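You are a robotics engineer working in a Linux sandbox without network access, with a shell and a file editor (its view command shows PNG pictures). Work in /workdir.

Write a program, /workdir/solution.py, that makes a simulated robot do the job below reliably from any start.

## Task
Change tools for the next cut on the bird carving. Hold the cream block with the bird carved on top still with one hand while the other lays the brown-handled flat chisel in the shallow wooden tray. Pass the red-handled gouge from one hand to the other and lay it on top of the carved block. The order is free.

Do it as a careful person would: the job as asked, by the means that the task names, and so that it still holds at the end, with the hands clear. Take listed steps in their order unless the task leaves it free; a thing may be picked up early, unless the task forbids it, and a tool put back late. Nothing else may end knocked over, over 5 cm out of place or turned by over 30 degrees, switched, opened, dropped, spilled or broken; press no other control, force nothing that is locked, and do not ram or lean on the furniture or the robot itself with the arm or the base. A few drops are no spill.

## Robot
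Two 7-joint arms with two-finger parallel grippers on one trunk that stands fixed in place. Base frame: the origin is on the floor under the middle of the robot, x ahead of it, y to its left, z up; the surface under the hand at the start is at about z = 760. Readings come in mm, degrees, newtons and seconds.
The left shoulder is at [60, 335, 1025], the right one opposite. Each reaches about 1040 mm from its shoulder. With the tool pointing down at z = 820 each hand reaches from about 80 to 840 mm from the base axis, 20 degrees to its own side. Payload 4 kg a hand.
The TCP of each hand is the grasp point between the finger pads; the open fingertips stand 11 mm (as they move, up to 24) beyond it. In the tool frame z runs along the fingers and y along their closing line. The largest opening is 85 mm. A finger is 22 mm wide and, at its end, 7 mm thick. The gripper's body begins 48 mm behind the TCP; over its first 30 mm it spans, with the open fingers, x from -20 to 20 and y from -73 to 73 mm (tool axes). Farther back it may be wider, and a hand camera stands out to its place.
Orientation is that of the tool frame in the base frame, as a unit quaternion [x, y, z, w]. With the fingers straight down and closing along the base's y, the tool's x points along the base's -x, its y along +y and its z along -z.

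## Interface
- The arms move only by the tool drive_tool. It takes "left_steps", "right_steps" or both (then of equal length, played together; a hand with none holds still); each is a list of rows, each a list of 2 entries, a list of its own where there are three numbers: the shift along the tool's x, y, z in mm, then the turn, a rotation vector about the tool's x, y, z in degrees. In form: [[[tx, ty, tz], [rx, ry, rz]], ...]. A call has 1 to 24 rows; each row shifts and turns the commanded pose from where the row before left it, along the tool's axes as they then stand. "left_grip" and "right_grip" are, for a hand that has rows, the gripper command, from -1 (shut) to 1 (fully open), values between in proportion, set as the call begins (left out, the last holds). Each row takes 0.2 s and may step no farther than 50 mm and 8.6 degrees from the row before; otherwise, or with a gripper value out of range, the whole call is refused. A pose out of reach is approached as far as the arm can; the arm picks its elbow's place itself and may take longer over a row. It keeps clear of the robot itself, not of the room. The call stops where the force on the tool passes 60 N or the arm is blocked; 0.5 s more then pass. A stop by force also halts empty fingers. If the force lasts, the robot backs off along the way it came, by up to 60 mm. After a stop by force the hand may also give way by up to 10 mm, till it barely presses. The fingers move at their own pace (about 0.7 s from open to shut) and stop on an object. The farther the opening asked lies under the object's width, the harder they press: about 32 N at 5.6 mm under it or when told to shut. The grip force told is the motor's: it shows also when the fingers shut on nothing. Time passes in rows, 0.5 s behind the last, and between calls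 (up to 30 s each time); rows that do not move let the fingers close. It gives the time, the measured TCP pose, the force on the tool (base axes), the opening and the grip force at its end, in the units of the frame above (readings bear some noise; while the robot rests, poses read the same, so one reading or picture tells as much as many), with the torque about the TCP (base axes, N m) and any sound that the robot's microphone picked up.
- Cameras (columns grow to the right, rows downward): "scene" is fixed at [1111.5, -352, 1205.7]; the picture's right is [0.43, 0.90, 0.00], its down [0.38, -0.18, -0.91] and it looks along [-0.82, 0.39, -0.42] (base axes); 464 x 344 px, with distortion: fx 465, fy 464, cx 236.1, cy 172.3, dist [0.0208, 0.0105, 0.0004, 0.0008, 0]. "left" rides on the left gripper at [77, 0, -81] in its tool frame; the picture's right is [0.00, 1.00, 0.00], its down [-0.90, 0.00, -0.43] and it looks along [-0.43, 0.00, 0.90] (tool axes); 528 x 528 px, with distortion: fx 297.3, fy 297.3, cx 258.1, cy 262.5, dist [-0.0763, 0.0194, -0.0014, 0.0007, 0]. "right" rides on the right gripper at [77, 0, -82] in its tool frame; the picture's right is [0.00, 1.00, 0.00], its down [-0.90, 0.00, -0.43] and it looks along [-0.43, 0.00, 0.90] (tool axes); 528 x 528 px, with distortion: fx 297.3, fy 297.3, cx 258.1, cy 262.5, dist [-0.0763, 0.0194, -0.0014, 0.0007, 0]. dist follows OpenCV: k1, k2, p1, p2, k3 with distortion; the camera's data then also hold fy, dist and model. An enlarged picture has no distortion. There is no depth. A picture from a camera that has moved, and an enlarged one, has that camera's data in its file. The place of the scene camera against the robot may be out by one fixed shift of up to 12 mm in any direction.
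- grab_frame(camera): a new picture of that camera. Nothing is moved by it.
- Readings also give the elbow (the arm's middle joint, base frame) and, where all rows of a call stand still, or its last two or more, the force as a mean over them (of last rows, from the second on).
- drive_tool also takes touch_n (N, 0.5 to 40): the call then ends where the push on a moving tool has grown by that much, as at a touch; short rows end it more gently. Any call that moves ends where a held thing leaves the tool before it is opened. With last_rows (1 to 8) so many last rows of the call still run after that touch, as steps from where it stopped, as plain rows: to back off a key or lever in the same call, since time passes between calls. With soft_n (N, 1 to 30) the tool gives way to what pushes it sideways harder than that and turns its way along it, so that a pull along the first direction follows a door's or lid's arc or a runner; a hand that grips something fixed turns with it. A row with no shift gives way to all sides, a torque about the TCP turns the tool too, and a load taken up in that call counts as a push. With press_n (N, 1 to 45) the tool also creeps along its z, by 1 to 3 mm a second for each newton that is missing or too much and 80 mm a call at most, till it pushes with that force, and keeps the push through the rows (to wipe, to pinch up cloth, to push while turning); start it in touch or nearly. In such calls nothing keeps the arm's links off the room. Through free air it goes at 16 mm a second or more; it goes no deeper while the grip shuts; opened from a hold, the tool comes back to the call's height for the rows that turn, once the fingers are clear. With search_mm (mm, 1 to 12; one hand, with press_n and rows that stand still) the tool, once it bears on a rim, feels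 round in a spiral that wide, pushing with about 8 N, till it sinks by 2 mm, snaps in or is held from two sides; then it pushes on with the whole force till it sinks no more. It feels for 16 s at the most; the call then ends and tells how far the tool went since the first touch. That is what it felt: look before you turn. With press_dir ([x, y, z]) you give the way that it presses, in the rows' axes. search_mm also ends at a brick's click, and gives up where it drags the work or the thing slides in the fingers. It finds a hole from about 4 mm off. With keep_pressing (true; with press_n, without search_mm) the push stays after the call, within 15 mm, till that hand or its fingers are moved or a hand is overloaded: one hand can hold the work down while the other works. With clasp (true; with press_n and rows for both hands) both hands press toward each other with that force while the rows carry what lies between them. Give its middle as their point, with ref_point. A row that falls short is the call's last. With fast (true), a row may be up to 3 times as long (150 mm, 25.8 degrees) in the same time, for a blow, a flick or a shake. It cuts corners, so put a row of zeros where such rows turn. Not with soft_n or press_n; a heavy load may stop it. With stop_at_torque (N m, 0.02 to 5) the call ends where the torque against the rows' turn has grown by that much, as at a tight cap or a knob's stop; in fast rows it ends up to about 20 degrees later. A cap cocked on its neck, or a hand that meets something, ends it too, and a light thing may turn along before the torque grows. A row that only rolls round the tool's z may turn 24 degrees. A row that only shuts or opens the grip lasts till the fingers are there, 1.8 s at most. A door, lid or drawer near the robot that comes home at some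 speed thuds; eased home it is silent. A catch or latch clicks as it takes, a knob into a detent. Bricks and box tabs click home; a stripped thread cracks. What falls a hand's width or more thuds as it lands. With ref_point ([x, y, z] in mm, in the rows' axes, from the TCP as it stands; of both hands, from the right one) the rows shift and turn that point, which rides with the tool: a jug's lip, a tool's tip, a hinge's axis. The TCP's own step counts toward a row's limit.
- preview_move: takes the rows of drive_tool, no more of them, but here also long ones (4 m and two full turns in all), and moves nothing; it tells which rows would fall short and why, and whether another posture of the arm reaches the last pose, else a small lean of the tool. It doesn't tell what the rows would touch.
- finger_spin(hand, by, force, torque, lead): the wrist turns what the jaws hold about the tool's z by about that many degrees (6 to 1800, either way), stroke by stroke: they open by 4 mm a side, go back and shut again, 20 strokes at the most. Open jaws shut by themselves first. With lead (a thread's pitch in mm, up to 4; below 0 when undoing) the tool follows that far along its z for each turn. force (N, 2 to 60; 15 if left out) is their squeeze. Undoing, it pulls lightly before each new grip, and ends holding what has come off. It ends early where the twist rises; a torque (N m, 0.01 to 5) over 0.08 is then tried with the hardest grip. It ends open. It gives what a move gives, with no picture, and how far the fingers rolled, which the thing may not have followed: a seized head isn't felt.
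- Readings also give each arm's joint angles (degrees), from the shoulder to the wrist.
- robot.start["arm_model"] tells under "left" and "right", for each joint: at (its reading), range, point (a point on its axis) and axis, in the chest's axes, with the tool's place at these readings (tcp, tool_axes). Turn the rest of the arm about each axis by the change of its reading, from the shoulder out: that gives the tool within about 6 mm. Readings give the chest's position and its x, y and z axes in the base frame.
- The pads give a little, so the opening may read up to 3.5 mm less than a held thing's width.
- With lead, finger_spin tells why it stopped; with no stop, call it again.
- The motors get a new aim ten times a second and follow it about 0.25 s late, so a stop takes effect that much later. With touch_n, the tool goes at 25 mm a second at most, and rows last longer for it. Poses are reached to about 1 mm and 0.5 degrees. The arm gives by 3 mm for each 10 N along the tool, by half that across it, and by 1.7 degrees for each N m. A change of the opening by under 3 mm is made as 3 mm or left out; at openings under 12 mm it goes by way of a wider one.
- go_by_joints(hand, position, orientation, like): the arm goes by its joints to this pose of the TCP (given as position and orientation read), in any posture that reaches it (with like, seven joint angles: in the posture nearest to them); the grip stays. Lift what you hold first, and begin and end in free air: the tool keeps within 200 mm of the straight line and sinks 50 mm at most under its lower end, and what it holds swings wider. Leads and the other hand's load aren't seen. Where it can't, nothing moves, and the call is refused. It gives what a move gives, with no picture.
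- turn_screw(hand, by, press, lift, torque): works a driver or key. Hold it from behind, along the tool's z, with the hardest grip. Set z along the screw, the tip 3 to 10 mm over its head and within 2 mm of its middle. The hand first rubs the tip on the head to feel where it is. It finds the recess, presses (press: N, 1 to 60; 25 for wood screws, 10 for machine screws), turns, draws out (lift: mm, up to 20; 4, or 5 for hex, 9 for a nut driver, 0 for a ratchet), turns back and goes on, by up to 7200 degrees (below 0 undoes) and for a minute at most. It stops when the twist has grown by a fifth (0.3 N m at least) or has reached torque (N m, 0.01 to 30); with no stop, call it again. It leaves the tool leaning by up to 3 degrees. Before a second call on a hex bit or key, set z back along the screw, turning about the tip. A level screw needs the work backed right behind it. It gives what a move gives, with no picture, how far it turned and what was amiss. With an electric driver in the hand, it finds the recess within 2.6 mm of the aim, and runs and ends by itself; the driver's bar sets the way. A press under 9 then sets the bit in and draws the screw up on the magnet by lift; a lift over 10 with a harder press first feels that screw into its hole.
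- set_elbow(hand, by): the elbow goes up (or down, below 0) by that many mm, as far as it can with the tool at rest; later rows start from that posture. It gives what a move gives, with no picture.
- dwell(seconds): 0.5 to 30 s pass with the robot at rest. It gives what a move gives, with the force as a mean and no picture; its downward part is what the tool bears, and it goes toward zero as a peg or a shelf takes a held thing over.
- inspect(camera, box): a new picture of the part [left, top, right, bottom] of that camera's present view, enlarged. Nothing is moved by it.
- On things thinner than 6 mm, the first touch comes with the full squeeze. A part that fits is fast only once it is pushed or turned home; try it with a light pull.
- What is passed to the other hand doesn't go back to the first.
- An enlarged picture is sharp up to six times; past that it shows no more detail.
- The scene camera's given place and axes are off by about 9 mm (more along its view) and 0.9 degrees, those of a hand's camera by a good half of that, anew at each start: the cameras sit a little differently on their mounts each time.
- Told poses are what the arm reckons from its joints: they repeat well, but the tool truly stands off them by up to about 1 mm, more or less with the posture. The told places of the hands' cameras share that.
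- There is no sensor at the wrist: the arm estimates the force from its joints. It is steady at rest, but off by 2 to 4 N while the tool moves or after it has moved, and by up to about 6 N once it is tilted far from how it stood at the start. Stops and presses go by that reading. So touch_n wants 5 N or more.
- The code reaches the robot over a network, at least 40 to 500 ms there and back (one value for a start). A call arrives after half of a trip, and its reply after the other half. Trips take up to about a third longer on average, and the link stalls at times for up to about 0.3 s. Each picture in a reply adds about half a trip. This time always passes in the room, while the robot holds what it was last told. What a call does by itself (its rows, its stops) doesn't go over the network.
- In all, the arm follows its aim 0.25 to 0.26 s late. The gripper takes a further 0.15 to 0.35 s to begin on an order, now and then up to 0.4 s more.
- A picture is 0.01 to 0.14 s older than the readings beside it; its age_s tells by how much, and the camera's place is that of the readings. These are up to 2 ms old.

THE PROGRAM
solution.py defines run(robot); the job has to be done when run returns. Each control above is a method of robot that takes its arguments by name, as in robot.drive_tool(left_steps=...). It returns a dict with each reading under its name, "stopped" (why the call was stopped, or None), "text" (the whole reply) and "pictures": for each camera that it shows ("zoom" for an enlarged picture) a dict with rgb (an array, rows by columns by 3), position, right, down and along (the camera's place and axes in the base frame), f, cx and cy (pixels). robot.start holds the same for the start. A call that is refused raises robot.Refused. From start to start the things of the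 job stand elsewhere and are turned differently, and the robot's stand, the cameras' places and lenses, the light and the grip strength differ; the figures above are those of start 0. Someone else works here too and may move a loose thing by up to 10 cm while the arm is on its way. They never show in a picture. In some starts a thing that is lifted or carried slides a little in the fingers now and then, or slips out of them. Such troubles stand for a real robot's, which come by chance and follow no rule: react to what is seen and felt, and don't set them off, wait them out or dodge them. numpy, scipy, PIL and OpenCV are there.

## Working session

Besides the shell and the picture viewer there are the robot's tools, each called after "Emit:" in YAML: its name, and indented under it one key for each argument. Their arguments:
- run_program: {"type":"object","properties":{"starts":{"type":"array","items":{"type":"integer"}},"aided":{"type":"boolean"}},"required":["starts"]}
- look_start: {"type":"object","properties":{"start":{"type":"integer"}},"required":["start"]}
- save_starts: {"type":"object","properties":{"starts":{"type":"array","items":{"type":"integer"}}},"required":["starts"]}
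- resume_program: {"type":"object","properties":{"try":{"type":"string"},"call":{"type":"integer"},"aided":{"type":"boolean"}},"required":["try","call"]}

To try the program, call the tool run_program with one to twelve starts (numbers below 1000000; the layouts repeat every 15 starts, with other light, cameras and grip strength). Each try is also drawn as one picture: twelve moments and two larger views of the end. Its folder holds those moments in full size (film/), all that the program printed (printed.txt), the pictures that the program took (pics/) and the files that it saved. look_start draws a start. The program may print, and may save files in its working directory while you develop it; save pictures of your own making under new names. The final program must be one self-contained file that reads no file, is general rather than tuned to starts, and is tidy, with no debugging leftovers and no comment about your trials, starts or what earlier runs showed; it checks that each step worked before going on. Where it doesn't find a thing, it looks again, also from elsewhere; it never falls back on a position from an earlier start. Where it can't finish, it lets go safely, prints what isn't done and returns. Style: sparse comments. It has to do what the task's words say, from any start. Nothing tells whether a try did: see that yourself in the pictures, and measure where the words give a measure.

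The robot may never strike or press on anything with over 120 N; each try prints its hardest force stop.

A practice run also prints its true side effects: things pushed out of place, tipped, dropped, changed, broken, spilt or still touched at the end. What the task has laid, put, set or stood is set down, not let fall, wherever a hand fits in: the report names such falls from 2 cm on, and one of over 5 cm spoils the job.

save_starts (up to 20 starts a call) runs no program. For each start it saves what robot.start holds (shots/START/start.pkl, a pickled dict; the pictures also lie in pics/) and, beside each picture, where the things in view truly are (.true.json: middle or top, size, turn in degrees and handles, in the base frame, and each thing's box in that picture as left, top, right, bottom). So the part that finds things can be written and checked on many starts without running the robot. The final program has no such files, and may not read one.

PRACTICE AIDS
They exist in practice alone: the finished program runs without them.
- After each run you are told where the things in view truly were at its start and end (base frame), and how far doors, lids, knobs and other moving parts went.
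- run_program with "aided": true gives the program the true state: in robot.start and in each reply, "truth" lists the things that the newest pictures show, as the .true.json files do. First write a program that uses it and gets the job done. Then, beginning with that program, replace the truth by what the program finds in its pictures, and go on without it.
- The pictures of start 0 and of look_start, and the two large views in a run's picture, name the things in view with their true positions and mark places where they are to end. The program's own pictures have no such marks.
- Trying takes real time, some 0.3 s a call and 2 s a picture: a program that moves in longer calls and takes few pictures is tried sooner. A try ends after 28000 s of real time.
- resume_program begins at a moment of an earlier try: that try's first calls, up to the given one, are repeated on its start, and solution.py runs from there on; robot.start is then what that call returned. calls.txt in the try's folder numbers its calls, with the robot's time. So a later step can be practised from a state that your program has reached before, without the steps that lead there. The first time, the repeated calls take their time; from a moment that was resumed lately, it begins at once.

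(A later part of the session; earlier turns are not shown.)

```bash
cd /workdir && ls -R runs | head -70; cat runs/002_start0/calls.txt | cut -c1-200; cut -c1-1500 runs/002_start0/printed.txt | head -150
```

```text
runs:
002_start0

runs/002_start0:
calls.txt
film
film.png
pics
printed.txt
solution.py

runs/002_start0/film:
00_0s.png
01_0s.png
02_7s.png
03_7s.png
04_7s.png
05_7s.png
06_8s.png
07_8s.png
08_8s.png
09_8s.png
10_12s.png
11_12s.png

runs/002_start0/pics:
000_left.json
000_left.png
000_right.json
000_right.png
000_scene.json
000_scene.png
002_left.json
002_left.png
004_zoom.json
004_zoom.png
010_zoom.json
010_zoom.png
011_zoom.json
011_zoom.png
012_zoom.json
012_zoom.png
013_scene.json
013_scene.png
1 2.1 s drive_tool
2 2.2 s grab_frame
3 4.5 s drive_tool
4 4.5 s inspect
5 7.4 s drive_tool
6 7.5 s preview_move
7 7.7 s preview_move
8 7.7 s preview_move
9 7.8 s inspect
10 8.0 s inspect
11 8.1 s inspect
12 8.2 s grab_frame
13 9.4 s dwell
14 11.5 s set_elbow
['Refused', 'start']
<class 'list'> [{'name': 'carved bird block', 'centre': [655.0, -143.0, 791.0], 'size': [90.0, 90.0, 62.0], 'yaw': -179.0, 'tilt': 0, 'foot_top_z': [760.0, 822.0]}, {'name': 'flat chisel', 'centre': [659.0, 71.0, 771.0], 'size': [150.0, 21.0, 21.0], 'yaw': -25.0, 'tilt': 0, 'foot_top_z': [760.0, 781.0]}, {'name': 'tool tray', 'top': [479.0, -210.0, 765.0], 'size': [170.0, 134.0], 'yaw': 9.0}, {'name': 'narrow gouge', 'centre': [450.0, 86.0, 771.0], 'size': [150.0, 21.0, 21.0], 'yaw': -88.0, 'tilt': 0, 'foot_top_z': [760.0, 781.0]}, {'name': 'wide gouge', 'centre': [486.0, -255.0, 776.0], 'size': [150.0, 21.0, 21.0], 'yaw': 11.0, 'tilt': 0, 'foot_top_z': [765.0, 786.0]}, {'name': 'tool tray', 'centre': [479.0, -210.0, 771.0], 'size': [185.0, 150.0, 22.0], 'yaw': 9.0, 'tilt': 0, 'foot_top_z':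 [760.0, 782.0]}, {'name': 'rubber carving mat', 'centre': [680.0, -285.0, 761.0], 'size': [150.0, 150.0, 3.0], 'yaw': -87.0, 'tilt': 0, 'foot_top_z': [760.0, 763.0]}, {'name': 'art brush', 'centre': [625.0, -500.0, 765.0], 'size': [225.0, 9.0, 10.0], 'yaw': -87.0, 'tilt': 0, 'foot_top_z': [760.0, 770.0]}, {'name': 'amplifier power switch', 'centre': [779.0, -439.0, 823.0], 'handles': [[779.0, -436.0, 830.0]], 'moves': 'turns', 'axis': [1.0, 0.0, 0.0], 'pivot': [779.0, -443.0, 813.0], 'now': -22.0, 'shut_open': [-22.0, 22.0]}, {'name': 'sanding block', 'centre': [665.0, 385.0, 775.0], 'size': [110.0, 62.0, 30.0], 'yaw': -10.0, 'tilt': 0, 'foot_top_z': [760.0, 790.0]}, {'name': 'wood chip', 
--- 2.613389730453491 ['stopped', 'text', 'time', 'left_position', 'left_orientation', 'left_wrist_force', 'left_torque', 'left_width', 'left_finger_force', 'left_joint angles', 'left_elbow', 'right_position', 'right_orientation', 'right_wrist_force', 'right_torque', 'right_width', 'right_finger_force', 'right_joint angles', 'right_elbow', "left joints allow a turn about the tool's z of", 'chest position', 'chest axes', 'truth', 'pictures'] []
time: 2.1
left_position: [658.9, 70.3, 898.8]
left_orientation: [0.214, 0.977, -0.001, -0.001]
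left_wrist_force: [-0.3, 0.3, 0.1]
left_torque: [-0.19, 0.16, -0.05]
left_width: 85.1
left_finger_force: 0.0
left_joint angles: [12.0, 59.0, -35.7, 44.9, 30.2, 82.8, 168.2]
left_elbow: [412.0, 262.1, 1245.1]
right_position: [471.6, -270.0, 1055.0]
right_orientation: [0.0, 1.0, 0.0, 0.001]
right_wrist_force: [-1.8, -0.1, -1.3]
right_torque: [-0.05, -0.25, -0.13]
right_width: 85.1
right_finger_force: 0.1
right_joint angles: [-36.2, 30.7, -72.6, 85.8, 29.4, 84.8, 143.3]
right_elbow: [223.1, -461.8, 1390.1]
left joints allow a turn about the tool's z of: [10.0, -360.0]
chest position: [-0.0, -0.1, 1024.6]
chest axes: [[1.0, -0.0001, 0.0], [0.0001, 1.0, 0.0], [0.0, 0.0, 1.0]]
0.7631454467773438 dict_keys(['stopped', 'text', 'taken', 'truth', 'pictures']) taken
--- 2.9209601879119873 ['stopped', 'text', 'time', 'left_position', 'left_orientation', 'left_wrist_force', 'left_torque', 'left_width', 'left_finger_force', 'left_joint angles', 'left_elbow', 'right_position', 'right_orientation', 'right_wrist_force', 'right_torque', 'right_width', 'right_finger_force', 'right_joint angles', 'right_elbow', "left joints allow a turn about the tool's z of", 'chest position', 'chest axes', 'truth', 'pictures'] []
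time: 4.5
left_position: [450.4, 88.0, 860.9]
left_orientation: [0.696, 0.718, 0.0, 0.004]
left_wrist_force: [0.6, 0.3, 1.1]
left_torque: [0.03, 0.18, -0.01]
left_width: 85.1
left_finger_force: 0.1
left_joint angles: [-7.5, 79.4, -102.2, 98.3, 77.9, 100.0, 175.1]
left_elbow: [467.0, 396.9, 1107.9]
right_position: [471.7, -269.8, 1054.9]
right_orientation: [0.0, 1.0, 0.0, 0.001]
right_wrist_force: [-1.0, -1.0, -1.2]
right_torque: [0.1, -0.11, -0.09]
right_width: 85.1
right_finger_force: 0.1
right_joint angles: [-36.2, 30.7, -72.6, 85.8, 29.4, 84.8, 143.3]
right_elbow: [223.1, -461.8, 1390.1]
left joints allow a turn about the tool's z of: [0.0, -360.0]
chest position: [-0.0, -0.1, 1024.6]
chest axes: [[1.0, 0.0001, 0.0], [-0.0001, 1.0, 0.0], [0.0, 0.0, 1.0]]
0.6682581901550293 dict_keys(['stopped', 'text', '1.88 times; it has an f, cx and cy of its own', 'truth', 'pictures']) 1.88 times; it has an f, cx and cy of its own {'position': array([447.3, 165.1, 941.7]), 'right': array([9.995e-01, 3.370e-02, 6.000e-04]), 'down': array([ 0.0301, -0.9012,  0.4325]), 'along': array([ 0.0151, -0.4323, -0.9016]), 'f': 560.4, 'cx': 250.5, 'cy': 218.1, 'age_s': 0.028, 'rgb': (528, 528, 3)}
--- 3.4732987880706787 ['stopped', 'text', 'time', 'left_position', 'left_orientation', 'left_wrist_force', 'left_torque', 'left_width', 'left_finger_force', 'left_joint angles', 'left_elbow', 'right_position', 'right_orientation', 'right_wrist_force', 'right_torque', 'right_width', 'right_finger_force', 'right_joint angles', 'right_elbow', "right joints allow a turn about the tool's z of", 'chest position', 'chest axes', 'truth', 'pictures'] []
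time: 7.4
left_position: [450.4, 87.8, 860.6]
left_orientation: [0.695, 0.719, 0.0, 0.0]
left_wrist_force: [0.7, 0.6, 0.8]
left_torque: [-0.02, 0.13, -0.09]
left_width: 85.1
left_finger_force: 0.1
left_joint angles: [-7.4, 79.3, -101.9, 97.9, 77.6, 100.0, 175.3]
left_elbow: [466.9, 395.9, 1109.1]
right_position: [655.4, -144.7, 901.5]
right_orientation: [0.0, 1.0, 0.0, 0.001]
right_wrist_force: [-1.4, -1.1, -1.9]
right_torque: [0.12, -0.26, -0.18]
right_width: 85.1
right_finger_force: 0.0
right_joint angles: [-1.9, 59.3, -54.2, 54.9, 44.6, 83.1, 139.9]
right_elbow: [419.0, -349.9, 1243.9]
right joints allow a turn about the tool's z of: [350.0, -40.0]
chest position: [-0.0, -0.1, 1024.6]
chest axes: [[1.0, 0.0, 0.0], [0.0, 1.0, 0.0], [0.0, 0.0, 1.0]]
0.43016982078552246 {'stopped': None, 'text': 'left hand would fall short: row 3, 4, 5, 6, 7 (row 3: joint 7 at its end (1 is at the shoulder); short by 8.0 mm and 0.0 degrees; another posture of the arm reaches the last pose)', 'left hand would fall short': 'row 3, 4, 5, 6, 7 (row 3: joint 7 at its end (1 is at the shoulder); short by 8.0 mm and 0.0 degrees; another posture of the arm reaches the last pose)', 'truth': [{'name': 'carved bird block', 'centre': [655.0, -143.0, 791.0], 'size': [90.0, 90.0, 62.0], 'yaw': -179.0, 'tilt': 0, 'foot_top_z': [760.0, 822.0]}, {'name': 'flat chisel', 'centre': [659.0, 71.0, 771.0], 'size': [150.0, 21.0, 21.0], 'yaw': -25.0, 'tilt': 0, 'foot_top_z': [760.0, 781.0]}, {'name': 'tool tray', 'top': [479.0, -210.0, 765.0], 'size': [170.0, 134.0], 'yaw': 9.0}, {'name': 'narrow gouge', 'centre': [450.0, 86.0, 771.0], 'size': [150.0, 21.0, 21.0], 'yaw': -88.0, 'tilt': 0, 'foot_top_z': [760.0, 781.0]}, {'name': 'rubber carving mat', 'centre': [680.0, -285.0, 761.0], 'size': [150.0, 150.0, 3.0],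 'yaw': -87.0, 'tilt': 0, 'foot_top_z': [760.0, 763.0]}, {'name': 'wide gouge', 'centre': [486.0, -255.0, 776.0], 'size': [150.0, 21.0, 21.0], 'yaw': 11.0, 'tilt': 0, 'foot_top_z': [765.0, 786.0]}, {'name': 'tool tray', 'centre': [479.0, -210.0, 771.0], 'size': [185.0, 150.0, 22.0], 'yaw': 9.0, 'tilt': 0, 'foot_top_z': [760.0, 782.0]}, {'name': 'wood chip', 'centre': [730.0, 26.0, 761.0], 'size': [9.0, 18.0, 2.0], 'yaw': -91.0, 'tilt': 13, 'foot_top_z': [75
0.28442883491516113 {'stopped': None, 'text': 'left hand would fall short: row 1, 2, 3, 4, 5, 6, 7 (row 1: joint 6, 7 at its end (1 is at the shoulder); short by 17.0 mm and 0.0 degrees; no clear posture reaches the last pose from here; it does with the tool turned by [-10.0, -11.0, 0.0] degrees about the base axes)', 'left hand would fall short': 'row 1, 2, 3, 4, 5, 6, 7 (row 1: joint 6, 7 at its end (1 is at the shoulder); short by 17.0 mm and 0.0 degrees; no clear posture reaches the last pose from here; it does with the tool turned by [-10.0, -11.0, 0.0] degrees about the base axes)', 'truth': [{'name': 'carved bird block', 'centre': [655.0, -143.0, 791.0], 'size': [90.0, 90.0, 62.0], 'yaw': -179.0, 'tilt': 0, 'foot_top_z': [760.0, 822.0]}, {'name': 'flat chisel', 'centre': [659.0, 71.0, 771.0], 'size': [150.0, 21.0, 21.0], 'yaw': -25.0, 'tilt': 0, 'foot_top_z': [760.0, 781.0]}, {'name': 'tool tray', 'top': [479.0, -210.0, 765.0], 'size': [170.0, 134.0], 'yaw': 9.0}, {'name': 'narrow gouge', 'centre': [450.0, 86.0, 771.0], 'size': [150.0, 21.0, 21.0], 'yaw': -88.0, 'tilt': 0, 'foot_top_z': [760.0, 781.0]}, {'name': 'rubber carving mat', 'centre': [680.0, -285.0, 761.0], 'size': [150.0, 150.0, 3.0], 'yaw': -87.0, 'tilt': 0, 'foot_top_z': [760.0, 763.0]}, {'name': 'wide gouge', 'centre': [486.0, -255.0, 776.0], 'size':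 [150.0, 21.0, 21.0], 'yaw': 11.0, 'tilt': 0, 'foot_top_z': [765.0, 786.0]}, {'name': 'tool tray', 'centre': [479.0, -210.0, 771.0], 'size': [185.0, 150.0, 22
0.2394092082977295 {'stopped': None, 'text': 'left hand would fall short: row 1, 2, 3, 4, 5, 6, 7, 8, 9, 10, 11, 12, 13, 14, 15 (row 1: joint 6, 7 at its end (1 is at the shoulder); short by 28.0 mm and 0.0 degrees; no clear posture reaches the last pose from here)', 'left hand would fall short': 'row 1, 2, 3, 4, 5, 6, 7, 8, 9, 10, 11, 12, 13, 14, 15 (row 1: joint 6, 7 at its end (1 is at the shoulder); short by 28.0 mm and 0.0 degrees; no clear posture reaches the last pose from here)', 'truth': [{'name': 'carved bird block', 'centre': [655.0, -143.0, 791.0], 'size': [90.0, 90.0, 62.0], 'yaw': -179.0, 'tilt': 0, 'foot_top_z': [760.0, 822.0]}, {'name': 'flat chisel', 'centre': [659.0, 71.0, 771.0], 'size': [150.0, 21.0, 21.0], 'yaw': -25.0, 'tilt': 0, 'foot_top_z': [760.0, 781.0]}, {'name': 'tool tray', 'top': [479.0, -210.0, 765.0], 'size': [170.0, 134.0], 'yaw': 9.0}, {'name': 'narrow gouge', 'centre': [450.0, 86.0, 771.0], 'size': [150.0, 21.0, 21.0], 'yaw': -88.0, 'tilt': 0, 'foot_top_z': [760.0, 781.0]}, {'name': 'rubber carving mat', 'centre': [680.0, -285.0, 761.0], 'size': [150.0, 150.0, 3.0], 'yaw': -87.0, 'tilt': 0, 'foot_top_z': [760.0, 763.0]}, {'name': 'wide gouge', 'centre': [486.0, -255.0, 776.0], 'size': [150.0, 21.0, 21.0], 'yaw': 11.0, 'tilt': 0, 'foot_top_z': [765.0, 786.0]}, {'name': 'tool tray', 'centre': [479.0, -210.0, 771.0], 'size': [185.0, 150.0, 22.0], 'yaw': 9.0, 'tilt': 0, 'foot_top_z': [760.0, 782.0]}, {'name': 'wood chip', 'centre': [730.0, 26.0
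{'stopped': None, 'text': 'time: 9.4\nleft_position: [450.4, 87.9, 860.7]\nleft_orientation: [0.695, 0.719, 0.0, 0.0]\nleft_wrist_force: [0.6, 0.6, 0.8]\nleft_mean force: [0.6, 0.57, 0.77]\nleft_torque: [-0.02, 0.13, -0.1]\nleft_width: 85.1\nleft_finger_force: 0.0\nleft_joint angles: [-7.4, 79.3, -101.9, 97.9, 77.6, 100.0, 175.3]\nleft_elbow: [466.9, 395.9, 1109.1]\nright_position: [655.3, -144.5, 901.2]\nright_orientation: [0.0, 1.0, 0.0, 0.001]\nright_wrist_force: [-1.4, -1.1, -1.8]\nright_mean force: [-1.36, -1.13, -1.82]\nright_torque: [0.13, -0.27, -0.16]\nright_width: 85.1\nright_finger_force: 0.0\nright_joint angles: [-1.8, 59.3, -54.1, 55.0, 44.6, 83.1, 139.9]\nright_elbow: [419.0, -349.9, 1243.9]\nchest position: [-0.0, -0.1, 1024.6]\nchest axes: [[1.0, 0.0, 0.0], [0.0, 1.0, 0.0], [0.0, 0.0, 1.0]]', 'time': 9.4, 'left_position': [450.4, 87.9, 860.7], 'left_orientation': [0.695, 0.719, 0.0, 0.0], 'left_wrist_force': [0.6, 0.6, 0.8], 'left_mean force': [0.6, 0.57, 0.77], 'left_torque': [-0.02, 0.13, -0.1], 'left_width': 85.1, 'left_finger_force': 0.0, 'left_joint angles': [-7.4, 79.3, -101.9, 97.9, 77.6, 100.0, 175.3], 'left_elbow': [466.9, 395.9, 1109.1], 'right_position': [655.3, -144.5, 901.2], 'right_orientation': [0.0, 1.0, 0.0, 0.001], 'right_wrist_force': [-1.4, -1.1, -1.8], 'right_mean force': [-1.36, -1.13, -1.82], 'right_torque': [0.13, -0.27, -0.16], 'right_width': 85.1, 'right_finger_force': 0.0, 'right_joint angles': [-1.8, 59.3, -54.1, 55.0, 44.6, 83.1, 1
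time: 11.5
left_position: [450.4, 87.9, 860.7]
left_orientation: [0.695, 0.719, 0.0, 0.0]
left_wrist_force: [0.7, 0.6, 0.8]
left_torque: [-0.03, 0.14, -0.09]
left_width: 85.1
left_finger_force: 0.1
left_joint angles: [-7.4, 79.3, -101.9, 98.0, 77.6, 100.0, 175.3]
left_elbow: [466.9, 395.9, 1109.1]
right_position: [655.0, -143.9, 900.5]
right_orientation: [0.0, 1.0, 0.0, 0.0]
right_wrist_force: [0.4, -1.6, 0.8]
right_torque: [0.18, -0.1, -0.19]
right_width: 85.1
right_finger_force: 0.1
right_joint angles: [-5.6, 74.4, -92.5, 54.6, 78.6, 101.0, 129.5]
right_elbow: [460.1, -382.1, 1144.0]
chest position: [-0.0, -0.1, 1024.6]
chest axes: [[1.0, 0.0, 0.0], [0.0, 1.0, 0.0], [0.0, 0.0, 1.0]]
```

View /workdir/runs/002_start0/film.png

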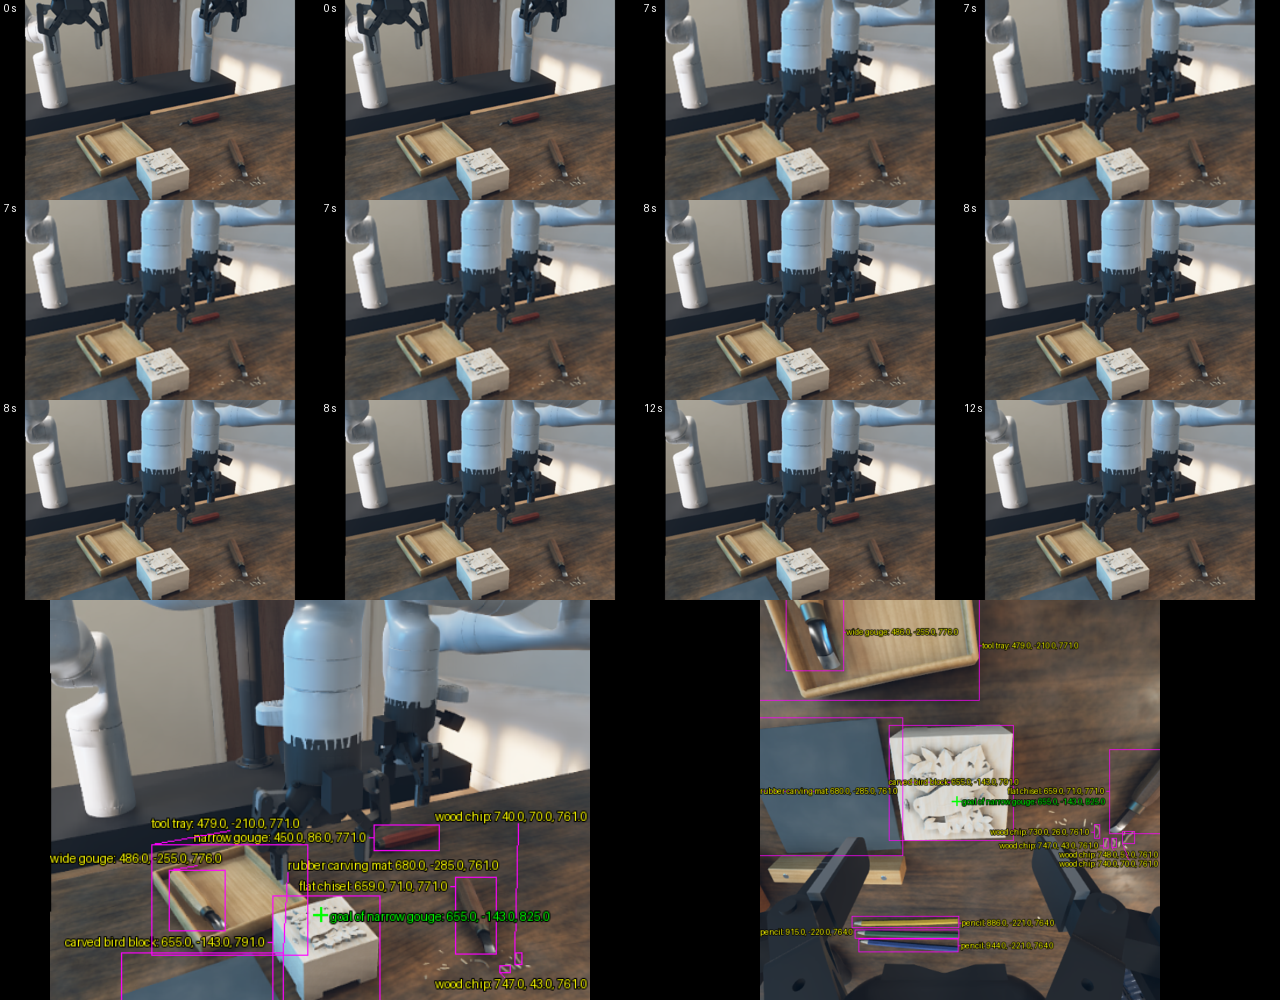

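```bash
cd /workdir && python3 -c "
import cv2,numpy as np
ims=[]
for n in ['002_left','004_zoom','010_zoom','011_zoom','012_zoom']:
    im=cv2.imread(f'runs/002_start0/pics/{n}.png'); o=np.zeros((528,528,3),np.uint8); o[:im.shape[0],:im.shape[1]]=im[:528,:528]; ims.append(o)
ims.append(o*0)
cv2.imwrite('my/a.png',np.vstack([np.hstack(ims[:3]),np.hstack(ims[3:])]))
"; cat runs/002_start0/pics/002_left.json; python3 -c "import mujoco; print(mujoco.__version__)"
```

```text
{"position": [589.2, 104.2, 981.5], "right": [0.4231, 0.906, -0.0016], "down": [0.8193, -0.3819, 0.4276], "along": [0.3868, -0.1822, -0.904], "f": 297.3, "cx": 258.1, "cy": 262.5, "fy": 297.3, "dist": [-0.0763, 0.0194, -0.0014, 0.0007, 0], "model": "radial", "age_s": 0.02}3.10.0
```

View /workdir/my/a.png

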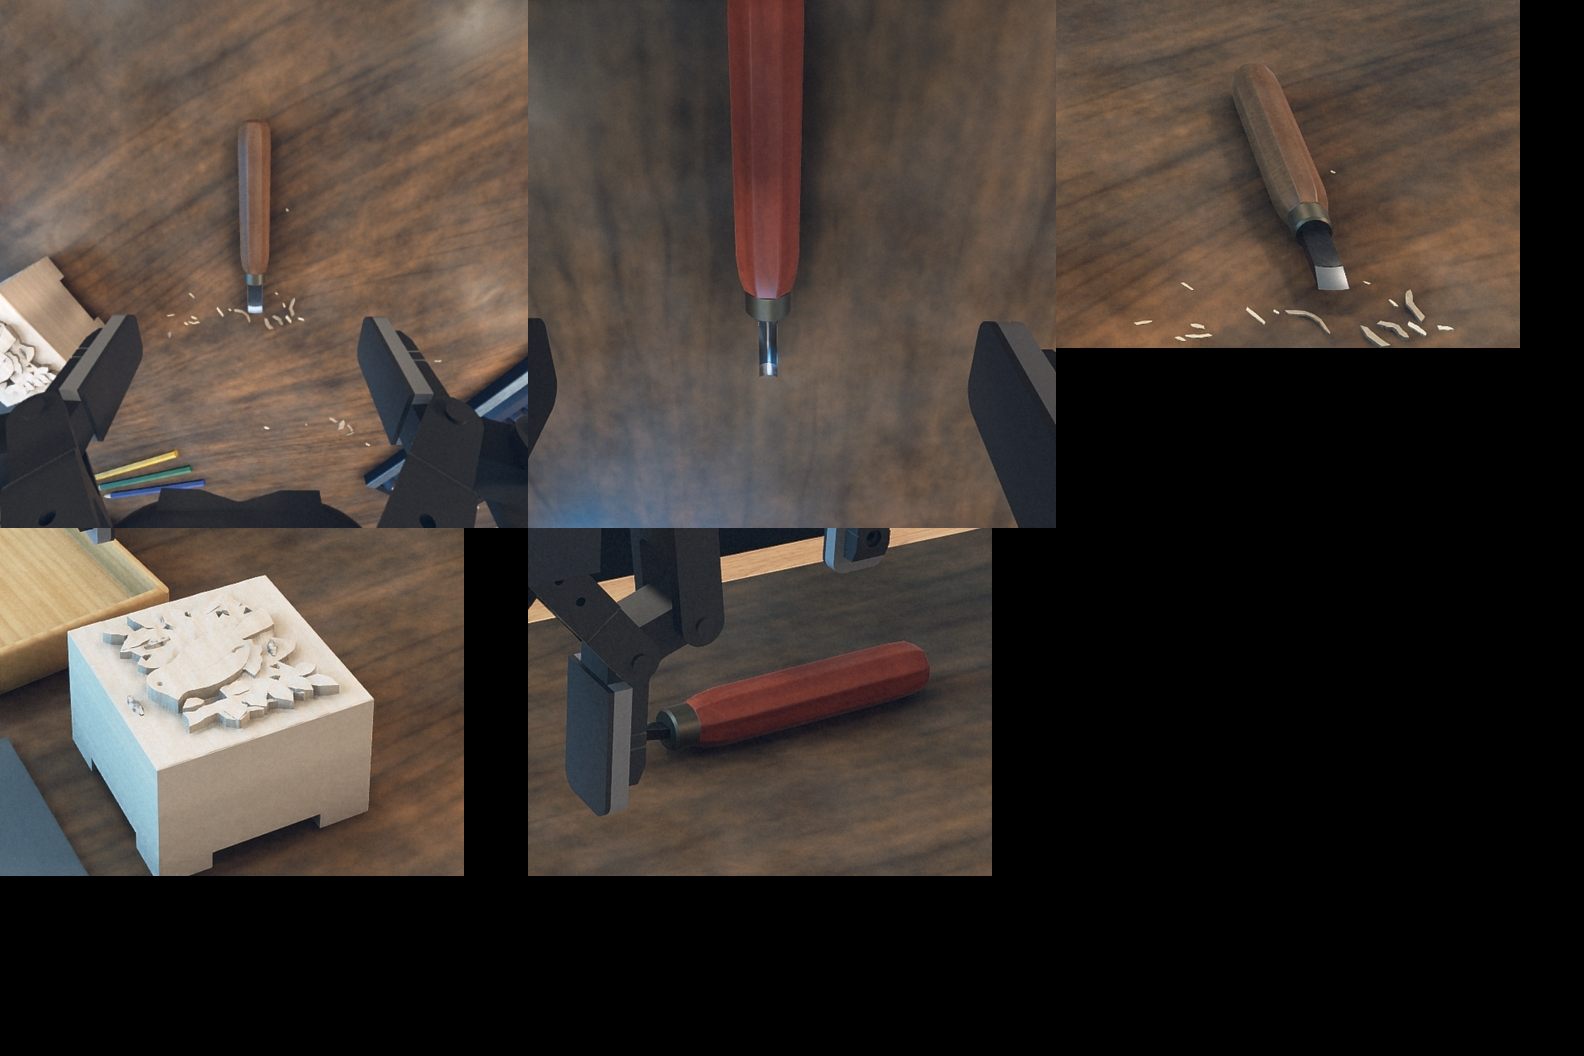

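```bash
cd /workdir && mkdir -p dev && cat > dev/kin0.py <<'E'
import numpy as np, pickle
from scipy.spatial.transform import Rotation as Rot
def rotvec(v):
    return Rot.from_rotvec(v).as_matrix()
class Arm:
    def __init__(s,start,h):
        m=start['arm_model'][h]; C=np.array(start['chest axes']).T; o=np.array(start['chest position'])
        s.q0=np.radians(m['at']); s.lim=np.radians(m['range'])
        s.pt=np.array(m['point'])@C.T+o; s.ax=np.array(m['axis'])@C.T; s.ax/=np.linalg.norm(s.ax,axis=1)[:,None]
        s.p0=C@m['tcp']+o; s.R0=C@np.array(m['tool_axes']).T
    def fk(s,q):
        R=np.eye(3);t=np.zeros(3);P=[];A=[]
        for i in range(7):
            p=R@s.pt[i]+t;a=R@s.ax[i];P.append(p);A.append(a)
            D=rotvec(a*(q[i]-s.q0[i])); R=D@R; t=D@(t-p)+p
        return R@s.p0+t,R@s.R0,np.array(P),np.array(A)
    def step(s,q,p,R,it=6,W=np.ones(7)):
        for _ in range(it):
            pp,RR,P,A=s.fk(q)
            J=np.vstack([np.cross(A,pp-P).T/1000,A.T])
            e=np.r_[(p-pp)/1000,Rot.from_matrix(R@RR.T).as_rotvec()]
            q=q+W*(J.T@np.linalg.solve((J*W)@J.T+1e-6*np.eye(6),e))
        return q
    def track(s,q,p1,R1,n=20,**k):
        p0,R0,_,_=s.fk(q); rv=Rot.from_matrix(R0.T@R1).as_rotvec()
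        for i in range(1,n+1): q=s.step(q,p0+(p1-p0)*i/n,R0@rotvec(rv*i/n),**k)
        return q
def down(yaw):
    return Rot.from_euler('z',yaw,degrees=True).as_matrix()@np.diag([-1.,1,-1])
if __name__=='__main__':
    np.set_printoptions(precision=1,suppress=True)
    d=pickle.load(open('shots/0/start.pkl','rb'))
    L=Arm(d,'left');R=Arm(d,'right')
    print(np.degrees(L.track(L.q0,np.array([659,71,900.]),down(-25))),[12.0, 59.0, -35.7, 44.9, 30.2, 82.8, 168.2])
    print(np.degrees(R.track(R.q0,np.array([655,-143,900.]),down(0))),[-1.9, 59.3, -54.2, 54.9, 44.6, 83.1, 139.9])
    print(L.fk(np.radians([-7.4, 79.3, -101.9, 97.9, 77.6, 100.0, 175.3])))
    print(L.fk(np.zeros(7)));print(R.fk(np.zeros(7)))
E
python3 dev/kin0.py
```

```text
[ 12.1  58.8 -35.4  45.   30.   82.8 168.5] [12.0, 59.0, -35.7, 44.9, 30.2, 82.8, 168.2]
[ -1.9  59.8 -55.1  54.8  45.5  83.5 139.5] [-1.9, 59.3, -54.2, 54.9, 44.6, 83.1, 139.9]
(array([450.8,  87.4, 860.6]), array([[-0.,  1.,  0.],
       [ 1.,  0., -0.],
       [-0.,  0., -1.]]), array([[  60.1,  329.9,  896.2],
       [  59.4,  335.3, 1024.6],
       [ 263.5,  368.1, 1063.6],
       [ 467.2,  395.9, 1108.9],
       [ 456.1,  192. , 1151.5],
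       [ 451. ,   87.9, 1170.1],
       [ 450.8,   87.6, 1002.6]]), array([[ 0. ,  0. , -1. ],
       [-0.1,  1. ,  0. ],
       [ 1. ,  0.1,  0.2],
       [ 0.2, -0.2, -1. ],
       [-0. , -1. ,  0.2],
       [ 1. , -0. ,  0. ],
       [ 0. , -0. , -1. ]]))
(array([  60. ,  328.6, 2069.3]), array([[-1., -0.,  0.],
       [ 0., -1.,  0.],
       [ 0.,  0.,  1.]]), array([[  60.1,  329.9,  896.2],
       [  60.1,  335.3, 1024.6],
       [  60.1,  341.6, 1234.9],
       [  60.1,  335.2, 1445.4],
       [  60.1,  328.9, 1653.9],
       [  60.1,  328.8, 1759.8],
       [  60.1,  328.6, 1927.3]]), array([[ 0.,  0., -1.],
       [ 0.,  1.,  0.],
       [ 0., -0.,  1.],
       [ 0.,  1., -0.],
       [ 0.,  0.,  1.],
       [ 0.,  1., -0.],
       [ 0.,  0.,  1.]]))
(array([  59.9, -328.7, 2069.2]), array([[-1., -0., -0.],
       [ 0., -1.,  0.],
       [-0.,  0.,  1.]]), array([[  59.9, -330.1,  896.2],
       [  59.9, -335.5, 1024.6],
       [  59.9, -341.9, 1235. ],
       [  59.9, -335.5, 1445.4],
       [  59.9, -329.1, 1653.9],
       [  59.9, -328.8, 1759.7],
       [  59.9, -328.6, 1927.1]]), array([[ 0.,  0.,  1.],
       [ 0.,  1.,  0.],
       [ 0., -0., -1.],
       [ 0.,  1., -0.],
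       [ 0., -0., -1.],
       [ 0.,  1., -0.],
       [ 0., -0., -1.]]))
```

```bash
cd /workdir && cat > dev/k.py <<'E'
import numpy as np, time, pickle
from scipy.spatial.transform import Rotation
UP=np.array([0,0,1.])
def turn(v):
    v=np.asarray(v,float)
    return Rotation.from_rotvec(v.reshape(-1,3)).as_matrix().reshape(v.shape+(3,))
def turn_of(R):
    return Rotation.from_matrix(R.reshape(-1,3,3)).as_rotvec().reshape(R.shape[:-1])
def pointing_down(yaw,lean=0.):
    return turn(UP*np.radians(yaw))@np.diag([-1.,1,-1])@turn([0,-np.radians(lean),0])
class Arm:
    def __init__(s,start,h):
        m=start['arm_model'][h]; C=np.array(start['chest axes']).T; o=np.array(start['chest position'])
        s.q0=np.radians(m['at']); s.lim=np.radians(m['range'])
        s.pt=np.array(m['point'])@C.T+o; s.ax=np.array(m['axis'])@C.T; s.ax/=np.linalg.norm(s.ax,axis=1)[:,None]
        s.p0=C@m['tcp']+o; s.R0=C@np.array(m['tool_axes']).T
    def fk(s,q):
        R=np.tile(np.eye(3),(len(q),1,1));t=np.zeros((len(q),3));P=[];A=[]
        for i in range(7):
            P.append(R@s.pt[i]+t);A.append(R@s.ax[i])
            R=R@turn(np.outer(q[:,i]-s.q0[i],s.ax[i])); t=P[-1]-R@s.pt[i]
        return R@s.p0+t,R@s.R0,np.stack(P,1),np.stack(A,1)
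    def step(s,q,p,R,it=3,W=np.ones(7)):
        for _ in range(it):
            pp,RR,P,A=s.fk(q)
            J=np.concatenate([np.cross(A,pp[:,None]-P)/1000,A],2)*W[:,None]
            e=np.concatenate([(p-pp)/1000,turn_of(R@RR.transpose(0,2,1))],1)
            d=(J@np.linalg.solve(J.transpose(0,2,1)@J+1e-5*np.eye(6),e[...,None]))[...,0]
            q=q+d/np.maximum(1,np.abs(d).max(1,keepdims=True)/.4)
        return q,np.linalg.norm(e,axis=1)
    def ik(s,p,R,q3=-50):
        q=np.radians([[0,50,q3,80,40,80,x] for x in (-120,0,120)])
        q,e=s.step(q,p,R,30,np.array([1,1,0,1,1,1,1.]))
        q=(q+np.pi)%(2*np.pi)-np.pi
        return q[np.argmin(e)],e.min()
def rows(p0,R0,p1,R1,n=None,step=45,ang=8):
    rv=turn_of(R0.T@R1)
    if n is None: n=max(1,int(np.ceil(max(np.linalg.norm(p1-p0)/step,np.degrees(np.linalg.norm(rv))/ang))))
    out=[];R=R0
    for i in range(n):
        out.append([(R.T@(p1-p0)/n).tolist(),np.degrees(rv/n).tolist()])
        R=R@turn(rv/n)
    return out
class Rig:
    def __init__(s,robot):
        s.robot=robot;s.r=robot.start;s.arm={h:Arm(robot.start,h) for h in('left','right')}
    def pose(s,h):
        return np.array(s.r[h+'_position'],float),Rotation.from_quat(s.r[h+'_orientation']).as_matrix()
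    def show(s,h,tag=''):
        r=s.r
        print(tag,'t',r['time'],h,r[h+'_position'],'F',r[h+'_wrist_force'],'w',r[h+'_width'],r[h+'_finger_force'],'q',r[h+'_joint angles'],'stop',r['stopped'],[ (k,v) for k,v in r.items() if not k.startswith(('left_','right_','chest','left j','right j')) and k not in('text','time','truth','pictures','stopped')])
    def go(s,h,p,R=None,step=45,grip=None,tag='go',**k):
        p0,R0=s.pose(h)
        if R is None:R=R0
        if grip is not None:k[h+'_grip']=grip/42.5-1
        rr=rows(p0,R0,np.array(p,float),R,step=step)
        for i in range(0,len(rr),24):
            s.r=s.robot.drive_tool(**{h+'_steps':rr[i:i+24]},**k)
            if s.r['stopped']:break
        s.show(h,tag)
    def grip(s,h,w):
        s.r=s.robot.drive_tool(**{h+'_steps':[[[0,0,0],[0,0,0]]],h+'_grip':w/42.5-1});s.show(h,'grip')
    def jump(s,h,p,R,q3=-50):
        q,e=s.arm[h].ik(np.array(p,float),R,q3)
        print('want',np.degrees(q).round(1),e)
        try:
            s.r=s.robot.go_by_joints(hand=h,position=[float(x) for x in p],orientation=Rotation.from_matrix(R).as_quat().tolist(),like=np.degrees(q).tolist())
        except s.robot.Refused as x:
            print('REFUSED',x)
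        s.show(h,'jump')
def truth(r,name):
    for t in r['truth']:
        if t['name']==name and 'centre' in t: return t
E
cat dev/k.py > solution.py; cat >> solution.py <<'E'
def run(robot):
    g=Rig(robot)
    print(pointing_down(0,25).round(2))
    g.jump('left',[420,260,850],pointing_down(180),-60)
    for w in (85,45,21,0):
        g.grip('left',w)
        g.go('left',[420,260,795])
        g.go('left',[420,260,760],step=2,touch_n=5)
        g.r=robot.dwell(seconds=.5);g.show('left','dwell')
        g.go('left',[420,260,800])
    g.go('left',[420,260,900],grip=21)
    RL=pointing_down(270,10);RR=pointing_down(-270,25)
    g.jump('left',[500,30,900],RL,-60)
    g.jump('right',[500,-130,960],RR,-60)
    g.grip('right',45)
    robot.grab_frame(camera='right');robot.grab_frame(camera='left')
    p0,R0=g.pose('right')
    for y in (-60,-50,-40,-30,-20,-10,0):
        print(y,robot.preview_move(right_steps=rows(p0,R0,np.array([500,y,900.]),RR))['text'])
    g.go('right',[500,-60,900])
    g.go('right',[500,-40,900],step=5,touch_n=8)
    robot.inspect(camera='scene',box=[130,0,400,250])
    robot.grab_frame(camera='right');robot.grab_frame(camera='left')
    g.go('right',[500,-200,1000])
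    g.jump('right',[500,-250,1000],pointing_down(90,70),-60)
    g.jump('left',[500,0,950],pointing_down(180),-60)
    robot.grab_frame(camera='right')
    g.jump('left',[500,0,950],pointing_down(90),-60)
    robot.grab_frame(camera='right')
E
```

```text
(no output)
```

Emit:
run_program:
  starts: [0]
  aided: true

```text
start 0: the program ran to its end; ended at 78 s after 45 calls; force stops 0; side effects: none; picture: runs/003_start0/film.png
truly, at the start (base frame, mm): carved bird block middle [655.0, -143.0, 791.0], turned -179.0 degrees; flat chisel middle [659.0, 71.0, 771.0], turned -25.0 degrees; tool tray top [479.0, -210.0, 765.0], turned 9.0 degrees; narrow gouge middle [450.0, 86.0, 771.0], turned -88.0 degrees; wide gouge middle [486.0, -255.0, 776.0], turned 11.0 degrees; tool tray middle [479.0, -210.0, 771.0], turned 9.0 degrees; rubber carving mat middle [680.0, -285.0, 761.0], turned -87.0 degrees; art brush middle [625.0, -500.0, 765.0], turned -87.0 degrees; amplifier power switch middle [779.0, -439.0, 823.0], turned to -22.0 degrees (shut -22.0, open 22.0); sanding block middle [665.0, 385.0, 775.0], turned -10.0 degrees; wood chip middle [740.0, 70.0, 761.0], turned -90.0 degrees; wood chip middle [747.0, 43.0, 761.0], turned -90.0 degrees
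truly, at the end (base frame, mm): carved bird block middle [655.0, -143.0, 791.0], turned -179.0 degrees; flat chisel middle [659.0, 71.0, 771.0], turned -25.0 degrees; tool tray top [479.0, -210.0, 765.0], turned 9.0 degrees; narrow gouge middle [450.0, 86.0, 771.0], turned -88.0 degrees; wide gouge middle [486.0, -255.0, 776.0], turned 11.0 degrees; tool tray middle [479.0, -210.0, 771.0], turned 9.0 degrees; wood chip middle [719.0, 9.0, 760.0], turned -90.0 degrees; wood chip middle [718.0, -18.0, 761.0], turned -90.0 degrees; rubber carving mat middle [680.0, -285.0, 761.0], turned -87.0 degrees; wood chip middle [740.0, 70.0, 761.0], turned -90.0 degrees; wood chip middle [747.0, 43.0, 761.0], turned -90.0 degrees; eraser middle [830.0, -330.0, 766.0], turned -70.0 degrees; amplifier middle [800.0, -500.0, 787.0], turned -90.0 degrees
truly, parts that move: amplifier power switch turns from -22 (shut) to 22 (open) degrees: -22 at the start, -22 to -22 on the way, -22 at the end
2 q [-20.4, 43.1, -45.5, 119.8, 51.0, 39.0, -60.1] stop stopped in row 8 (left hand): the force on the tool changed by as much as was asked; the commanded pose now lies on the row's line, as far along as the tool got [('stopped in row 8 (left hand)', "the force on the tool changed by as much as was asked; the commanded pose now lies on the row's line, as far along as the tool got")]
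dwell t 35.7 left [420.3, 260.1, 783.9] F [-1.0, 1.2, 0.5] w 0.0 23.4 q [-20.4, 43.1, -45.5, 119.8, 51.1, 39.0, -60.1] stop None []
go t 36.5 left [420.6, 259.9, 800.2] F [0.0, 0.8, 0.8] w 0.0 23.2 q [-21.9, 41.4, -47.7, 119.2, 48.3, 41.1, -57.8] stop None []
go t 37.7 left [419.0, 260.3, 900.1] F [-0.6, 0.6, 0.6] w 20.8 0.0 q [-31.3, 31.7, -60.3, 112.8, 33.9, 55.2, -45.8] stop None []
want [  -2.7   48.9  -60.    86.3   38.8   61.6 -151.7] 2.35772428827883e-16
jump t 43.7 left [499.8, 30.1, 899.6] F [0.3, 0.8, 0.3] w 20.8 0.0 q [-0.9, 46.8, -55.2, 86.1, 34.3, 59.9, -148.3] stop None []
want [ -27.7   38.5  -60.    95.3   12.2   52.8 -119.4] 4.506387934970062e-16
jump t 57.5 right [500.3, -130.3, 960.1] F [2.1, -2.9, -1.3] w 85.1 0.1 q [-26.2, 36.6, -56.1, 95.6, 8.1, 52.0, -115.6] stop None []
grip t 58.9 right [500.0, -130.2, 960.2] F [1.1, -2.8, -1.8] w 45.1 0.1 q [-25.9, 36.5, -55.8, 95.4, 8.1, 52.4, -115.8] stop None []
-60 every row is in reach
-50 every row is in reach
-40 every row is in reach
-30 every row is in reach
-20 every row is in reach
-10 every row is in reach
0 every row is in reach
go t 61.1 right [499.2, -58.9, 899.8] F [0.2, -2.4, -1.1] w 45.1 0.0 q [-12.8, 41.9, -49.7, 97.2, 12.4, 41.6, -123.9] stop None []
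go t 62.5 right [500.8, -40.9, 900.1] F [0.0, -3.1, 1.6] w 45.1 0.0 q [-9.7, 42.1, -48.5, 95.8, 12.3, 41.5, -125.4] stop None []
go t 64.5 right [499.9, -200.0, 1000.1] F [-0.2, -0.9, -0.6] w 45.1 0.0 q [-37.5, 34.1, -60.0, 92.5, 5.8, 61.4, -108.2] stop None []
want [-58.6  58.4 -60.   95.4 -23.4  63.9 -67.5] 1.6677470763376363e-16
jump t 67.5 right [500.4, -250.3, 1000.0] F [3.3, -4.4, 2.8] w 45.1 0.1 q [-57.9, 57.1, -57.8, 95.6, -25.5, 64.5, -65.5] stop None []
want [  9.6  49.7 -60.   70.6  41.9  81.6 -65.3] 4.624538263557238e-16
jump t 72.5 left [500.0, -0.3, 950.1] F [-0.6, 0.9, 0.5] w 20.8 0.0 q [10.4, 48.4, -57.1, 70.9, 39.6, 80.3, -64.0] stop None []
want [  9.6  49.7 -60.   70.6  41.9  81.6  24.7] 5.654879416666658e-16
jump t 78.0 left [500.4, -0.1, 950.1] F [-0.6, 0.4, 0.5] w 20.8 0.0 q [10.1, 48.9, -58.3, 70.9, 40.7, 80.7, 25.3] stop None []
```

```bash
cd /workdir && head -32 runs/003_start0/printed.txt | cut -c1-210; ls runs/003_start0/pics; cat > dev/tile.py <<'E'
import cv2,numpy as np,sys
out=sys.argv[1];cols=int(sys.argv[2]);sz=int(sys.argv[3]);ims=[]
for n in sys.argv[4:]:
    im=cv2.imread(n); k=sz/max(im.shape[:2]); im=cv2.resize(im,None,fx=k,fy=k,interpolation=cv2.INTER_AREA if k<1 else cv2.INTER_CUBIC)
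    o=np.zeros((sz,sz,3),np.uint8); o[:im.shape[0],:im.shape[1]]=im[:sz,:sz]
    cv2.putText(o,'/'.join(x for x in n.split('/')[-3:] if x not in('pics','runs','my'))[:-4],(3,14),0,.45,(0,255,255),1); ims.append(o)
while len(ims)%cols: ims.append(ims[0]*0)
cv2.imwrite(out,np.vstack([np.hstack(ims[i:i+cols]) for i in range(0,len(ims),cols)]))
E
python3 dev/tile.py my/a.png 4 400 $(ls runs/003_start0/pics/*.png | tail -n +4)
```

```text
[[-0.91  0.    0.42]
 [ 0.    1.    0.  ]
 [-0.42  0.   -0.91]]
want [-29.6  39.4 -60.  116.4  44.9  51.1 -55.7] 4.272221308585109e-16
jump t 10.6 left [420.2, 259.7, 850.2] F [0.3, 1.1, 1.0] w 85.1 0.0 q [-28.0, 37.6, -56.7, 116.5, 42.4, 49.2, -53.0] stop None []
grip t 11.4 left [420.3, 259.7, 850.3] F [0.3, 1.1, 1.0] w 85.1 0.1 q [-28.0, 37.5, -56.7, 116.5, 42.4, 49.2, -53.0] stop None []
go t 12.5 left [419.4, 260.1, 794.4] F [0.4, -0.2, 1.1] w 85.1 0.1 q [-22.9, 43.0, -49.3, 119.7, 51.2, 41.5, -60.3] stop None []
go t 16.2 left [419.6, 260.2, 770.8] F [0.0, 0.7, 1.8] w 85.1 0.3 q [-20.2, 45.1, -45.2, 120.5, 54.9, 37.9, -63.4] stop stopped in row 15 (left hand): the force on the tool changed by as much as was asked; the 
dwell t 17.2 left [419.7, 260.3, 770.8] F [0.2, 0.6, 1.1] w 85.1 0.1 q [-20.2, 45.1, -45.2, 120.6, 55.0, 37.9, -63.4] stop None []
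go t 18.1 left [420.1, 259.5, 800.3] F [-0.1, 0.8, 0.3] w 85.1 0.1 q [-22.8, 41.9, -49.3, 119.4, 49.7, 41.7, -59.0] stop None []
grip t 19.4 left [420.2, 259.6, 800.1] F [-0.2, 0.7, 0.3] w 45.1 0.1 q [-22.8, 42.0, -49.2, 119.4, 49.7, 41.7, -59.0] stop None []
go t 20.2 left [419.5, 260.3, 794.4] F [-0.1, 0.9, 1.0] w 45.1 0.0 q [-22.4, 42.5, -48.4, 119.7, 50.5, 40.8, -59.7] stop None []
go t 22.6 left [419.6, 260.1, 781.8] F [-0.4, -0.2, 1.4] w 45.1 0.3 q [-20.9, 43.7, -46.2, 120.2, 52.5, 38.9, -61.3] stop stopped in row 9 (left hand): the force on the tool changed by as much as was asked; the
dwell t 23.7 left [419.8, 260.2, 781.8] F [-0.3, 0.0, 1.1] w 45.1 0.1 q [-20.9, 43.7, -46.2, 120.2, 52.6, 38.9, -61.3] stop None []
go t 24.5 left [420.1, 260.7, 799.9] F [-0.4, 0.3, 0.3] w 45.1 0.0 q [-22.6, 41.7, -48.6, 119.5, 49.4, 41.2, -58.6] stop None []
grip t 25.7 left [419.7, 260.6, 799.8] F [0.0, 0.1, 0.1] w 21.1 0.2 q [-22.5, 41.9, -48.7, 119.2, 49.1, 41.7, -58.5] stop None []
go t 26.5 left [420.1, 259.0, 795.5] F [-0.3, 0.0, 0.1] w 21.1 0.0 q [-21.8, 42.3, -48.0, 119.3, 49.7, 41.1, -59.1] stop None []
go t 28.6 left [420.4, 259.9, 783.9] F [-0.5, 0.5, 1.9] w 21.1 0.0 q [-20.7, 43.4, -46.1, 119.7, 51.4, 39.4, -60.3] stop stopped in row 8 (left hand): the force on the tool changed by as much as was asked; the 
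dwell t 29.7 left [420.6, 259.9, 783.9] F [-0.2, 0.3, 1.5] w 21.1 0.0 q [-20.7, 43.4, -46.1, 119.7, 51.4, 39.4, -60.4] stop None []
go t 30.5 left [419.7, 260.0, 800.1] F [-1.2, 0.4, 0.5] w 21.1 0.1 q [-22.2, 41.6, -48.2, 119.3, 48.7, 41.3, -58.3] stop None []
grip t 31.7 left [419.6, 260.0, 800.0] F [-1.4, 0.3, 0.6] w 0.0 23.5 q [-22.2, 41.6, -48.2, 119.3, 48.7, 41.4, -58.2] stop None []
go t 32.5 left [419.9, 260.4, 794.8] F [-0.7, 0.9, 1.0] w 0.0 23.5 q [-21.6, 42.1, -47.3, 119.4, 49.4, 40.7, -58.7] stop None []
go t 34.6 left [420.1, 260.2, 783.9] F [-1.1, 1.3, 1.1] w 0.0 23.2 q [-20.4, 43.1, -45.5, 119.8, 51.0, 39.0, -60.1] stop stopped in row 8 (left hand): the force on the tool changed by as much as was asked; the 
dwell t 35.7 left [420.3, 260.1, 783.9] F [-1.0, 1.2, 0.5] w 0.0 23.4 q [-20.4, 43.1, -45.5, 119.8, 51.1, 39.0, -60.1] stop None []
go t 36.5 left [420.6, 259.9, 800.2] F [0.0, 0.8, 0.8] w 0.0 23.2 q [-21.9, 41.4, -47.7, 119.2, 48.3, 41.1, -57.8] stop None []
go t 37.7 left [419.0, 260.3, 900.1] F [-0.6, 0.6, 0.6] w 20.8 0.0 q [-31.3, 31.7, -60.3, 112.8, 33.9, 55.2, -45.8] stop None []
want [  -2.7   48.9  -60.    86.3   38.8   61.6 -151.7] 2.35772428827883e-16
jump t 43.7 left [499.8, 30.1, 899.6] F [0.3, 0.8, 0.3] w 20.8 0.0 q [-0.9, 46.8, -55.2, 86.1, 34.3, 59.9, -148.3] stop None []
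want [ -27.7   38.5  -60.    95.3   12.2   52.8 -119.4] 4.506387934970062e-16
jump t 57.5 right [500.3, -130.3, 960.1] F [2.1, -2.9, -1.3] w 85.1 0.1 q [-26.2, 36.6, -56.1, 95.6, 8.1, 52.0, -115.6] stop None []
grip t 58.9 right [500.0, -130.2, 960.2] F [1.1, -2.8, -1.8] w 45.1 0.1 q [-25.9, 36.5, -55.8, 95.4, 8.1, 52.4, -115.8] stop None []
-60 every row is in reach
000_left.json
000_left.png
000_right.json
000_right.png
000_scene.json
000_scene.png
033_right.json
033_right.png
034_left.json
034_left.png
045_zoom.json
045_zoom.png
046_right.json
046_right.png
047_left.json
047_left.png
052_right.json
052_right.png
055_right.json
055_right.png
```

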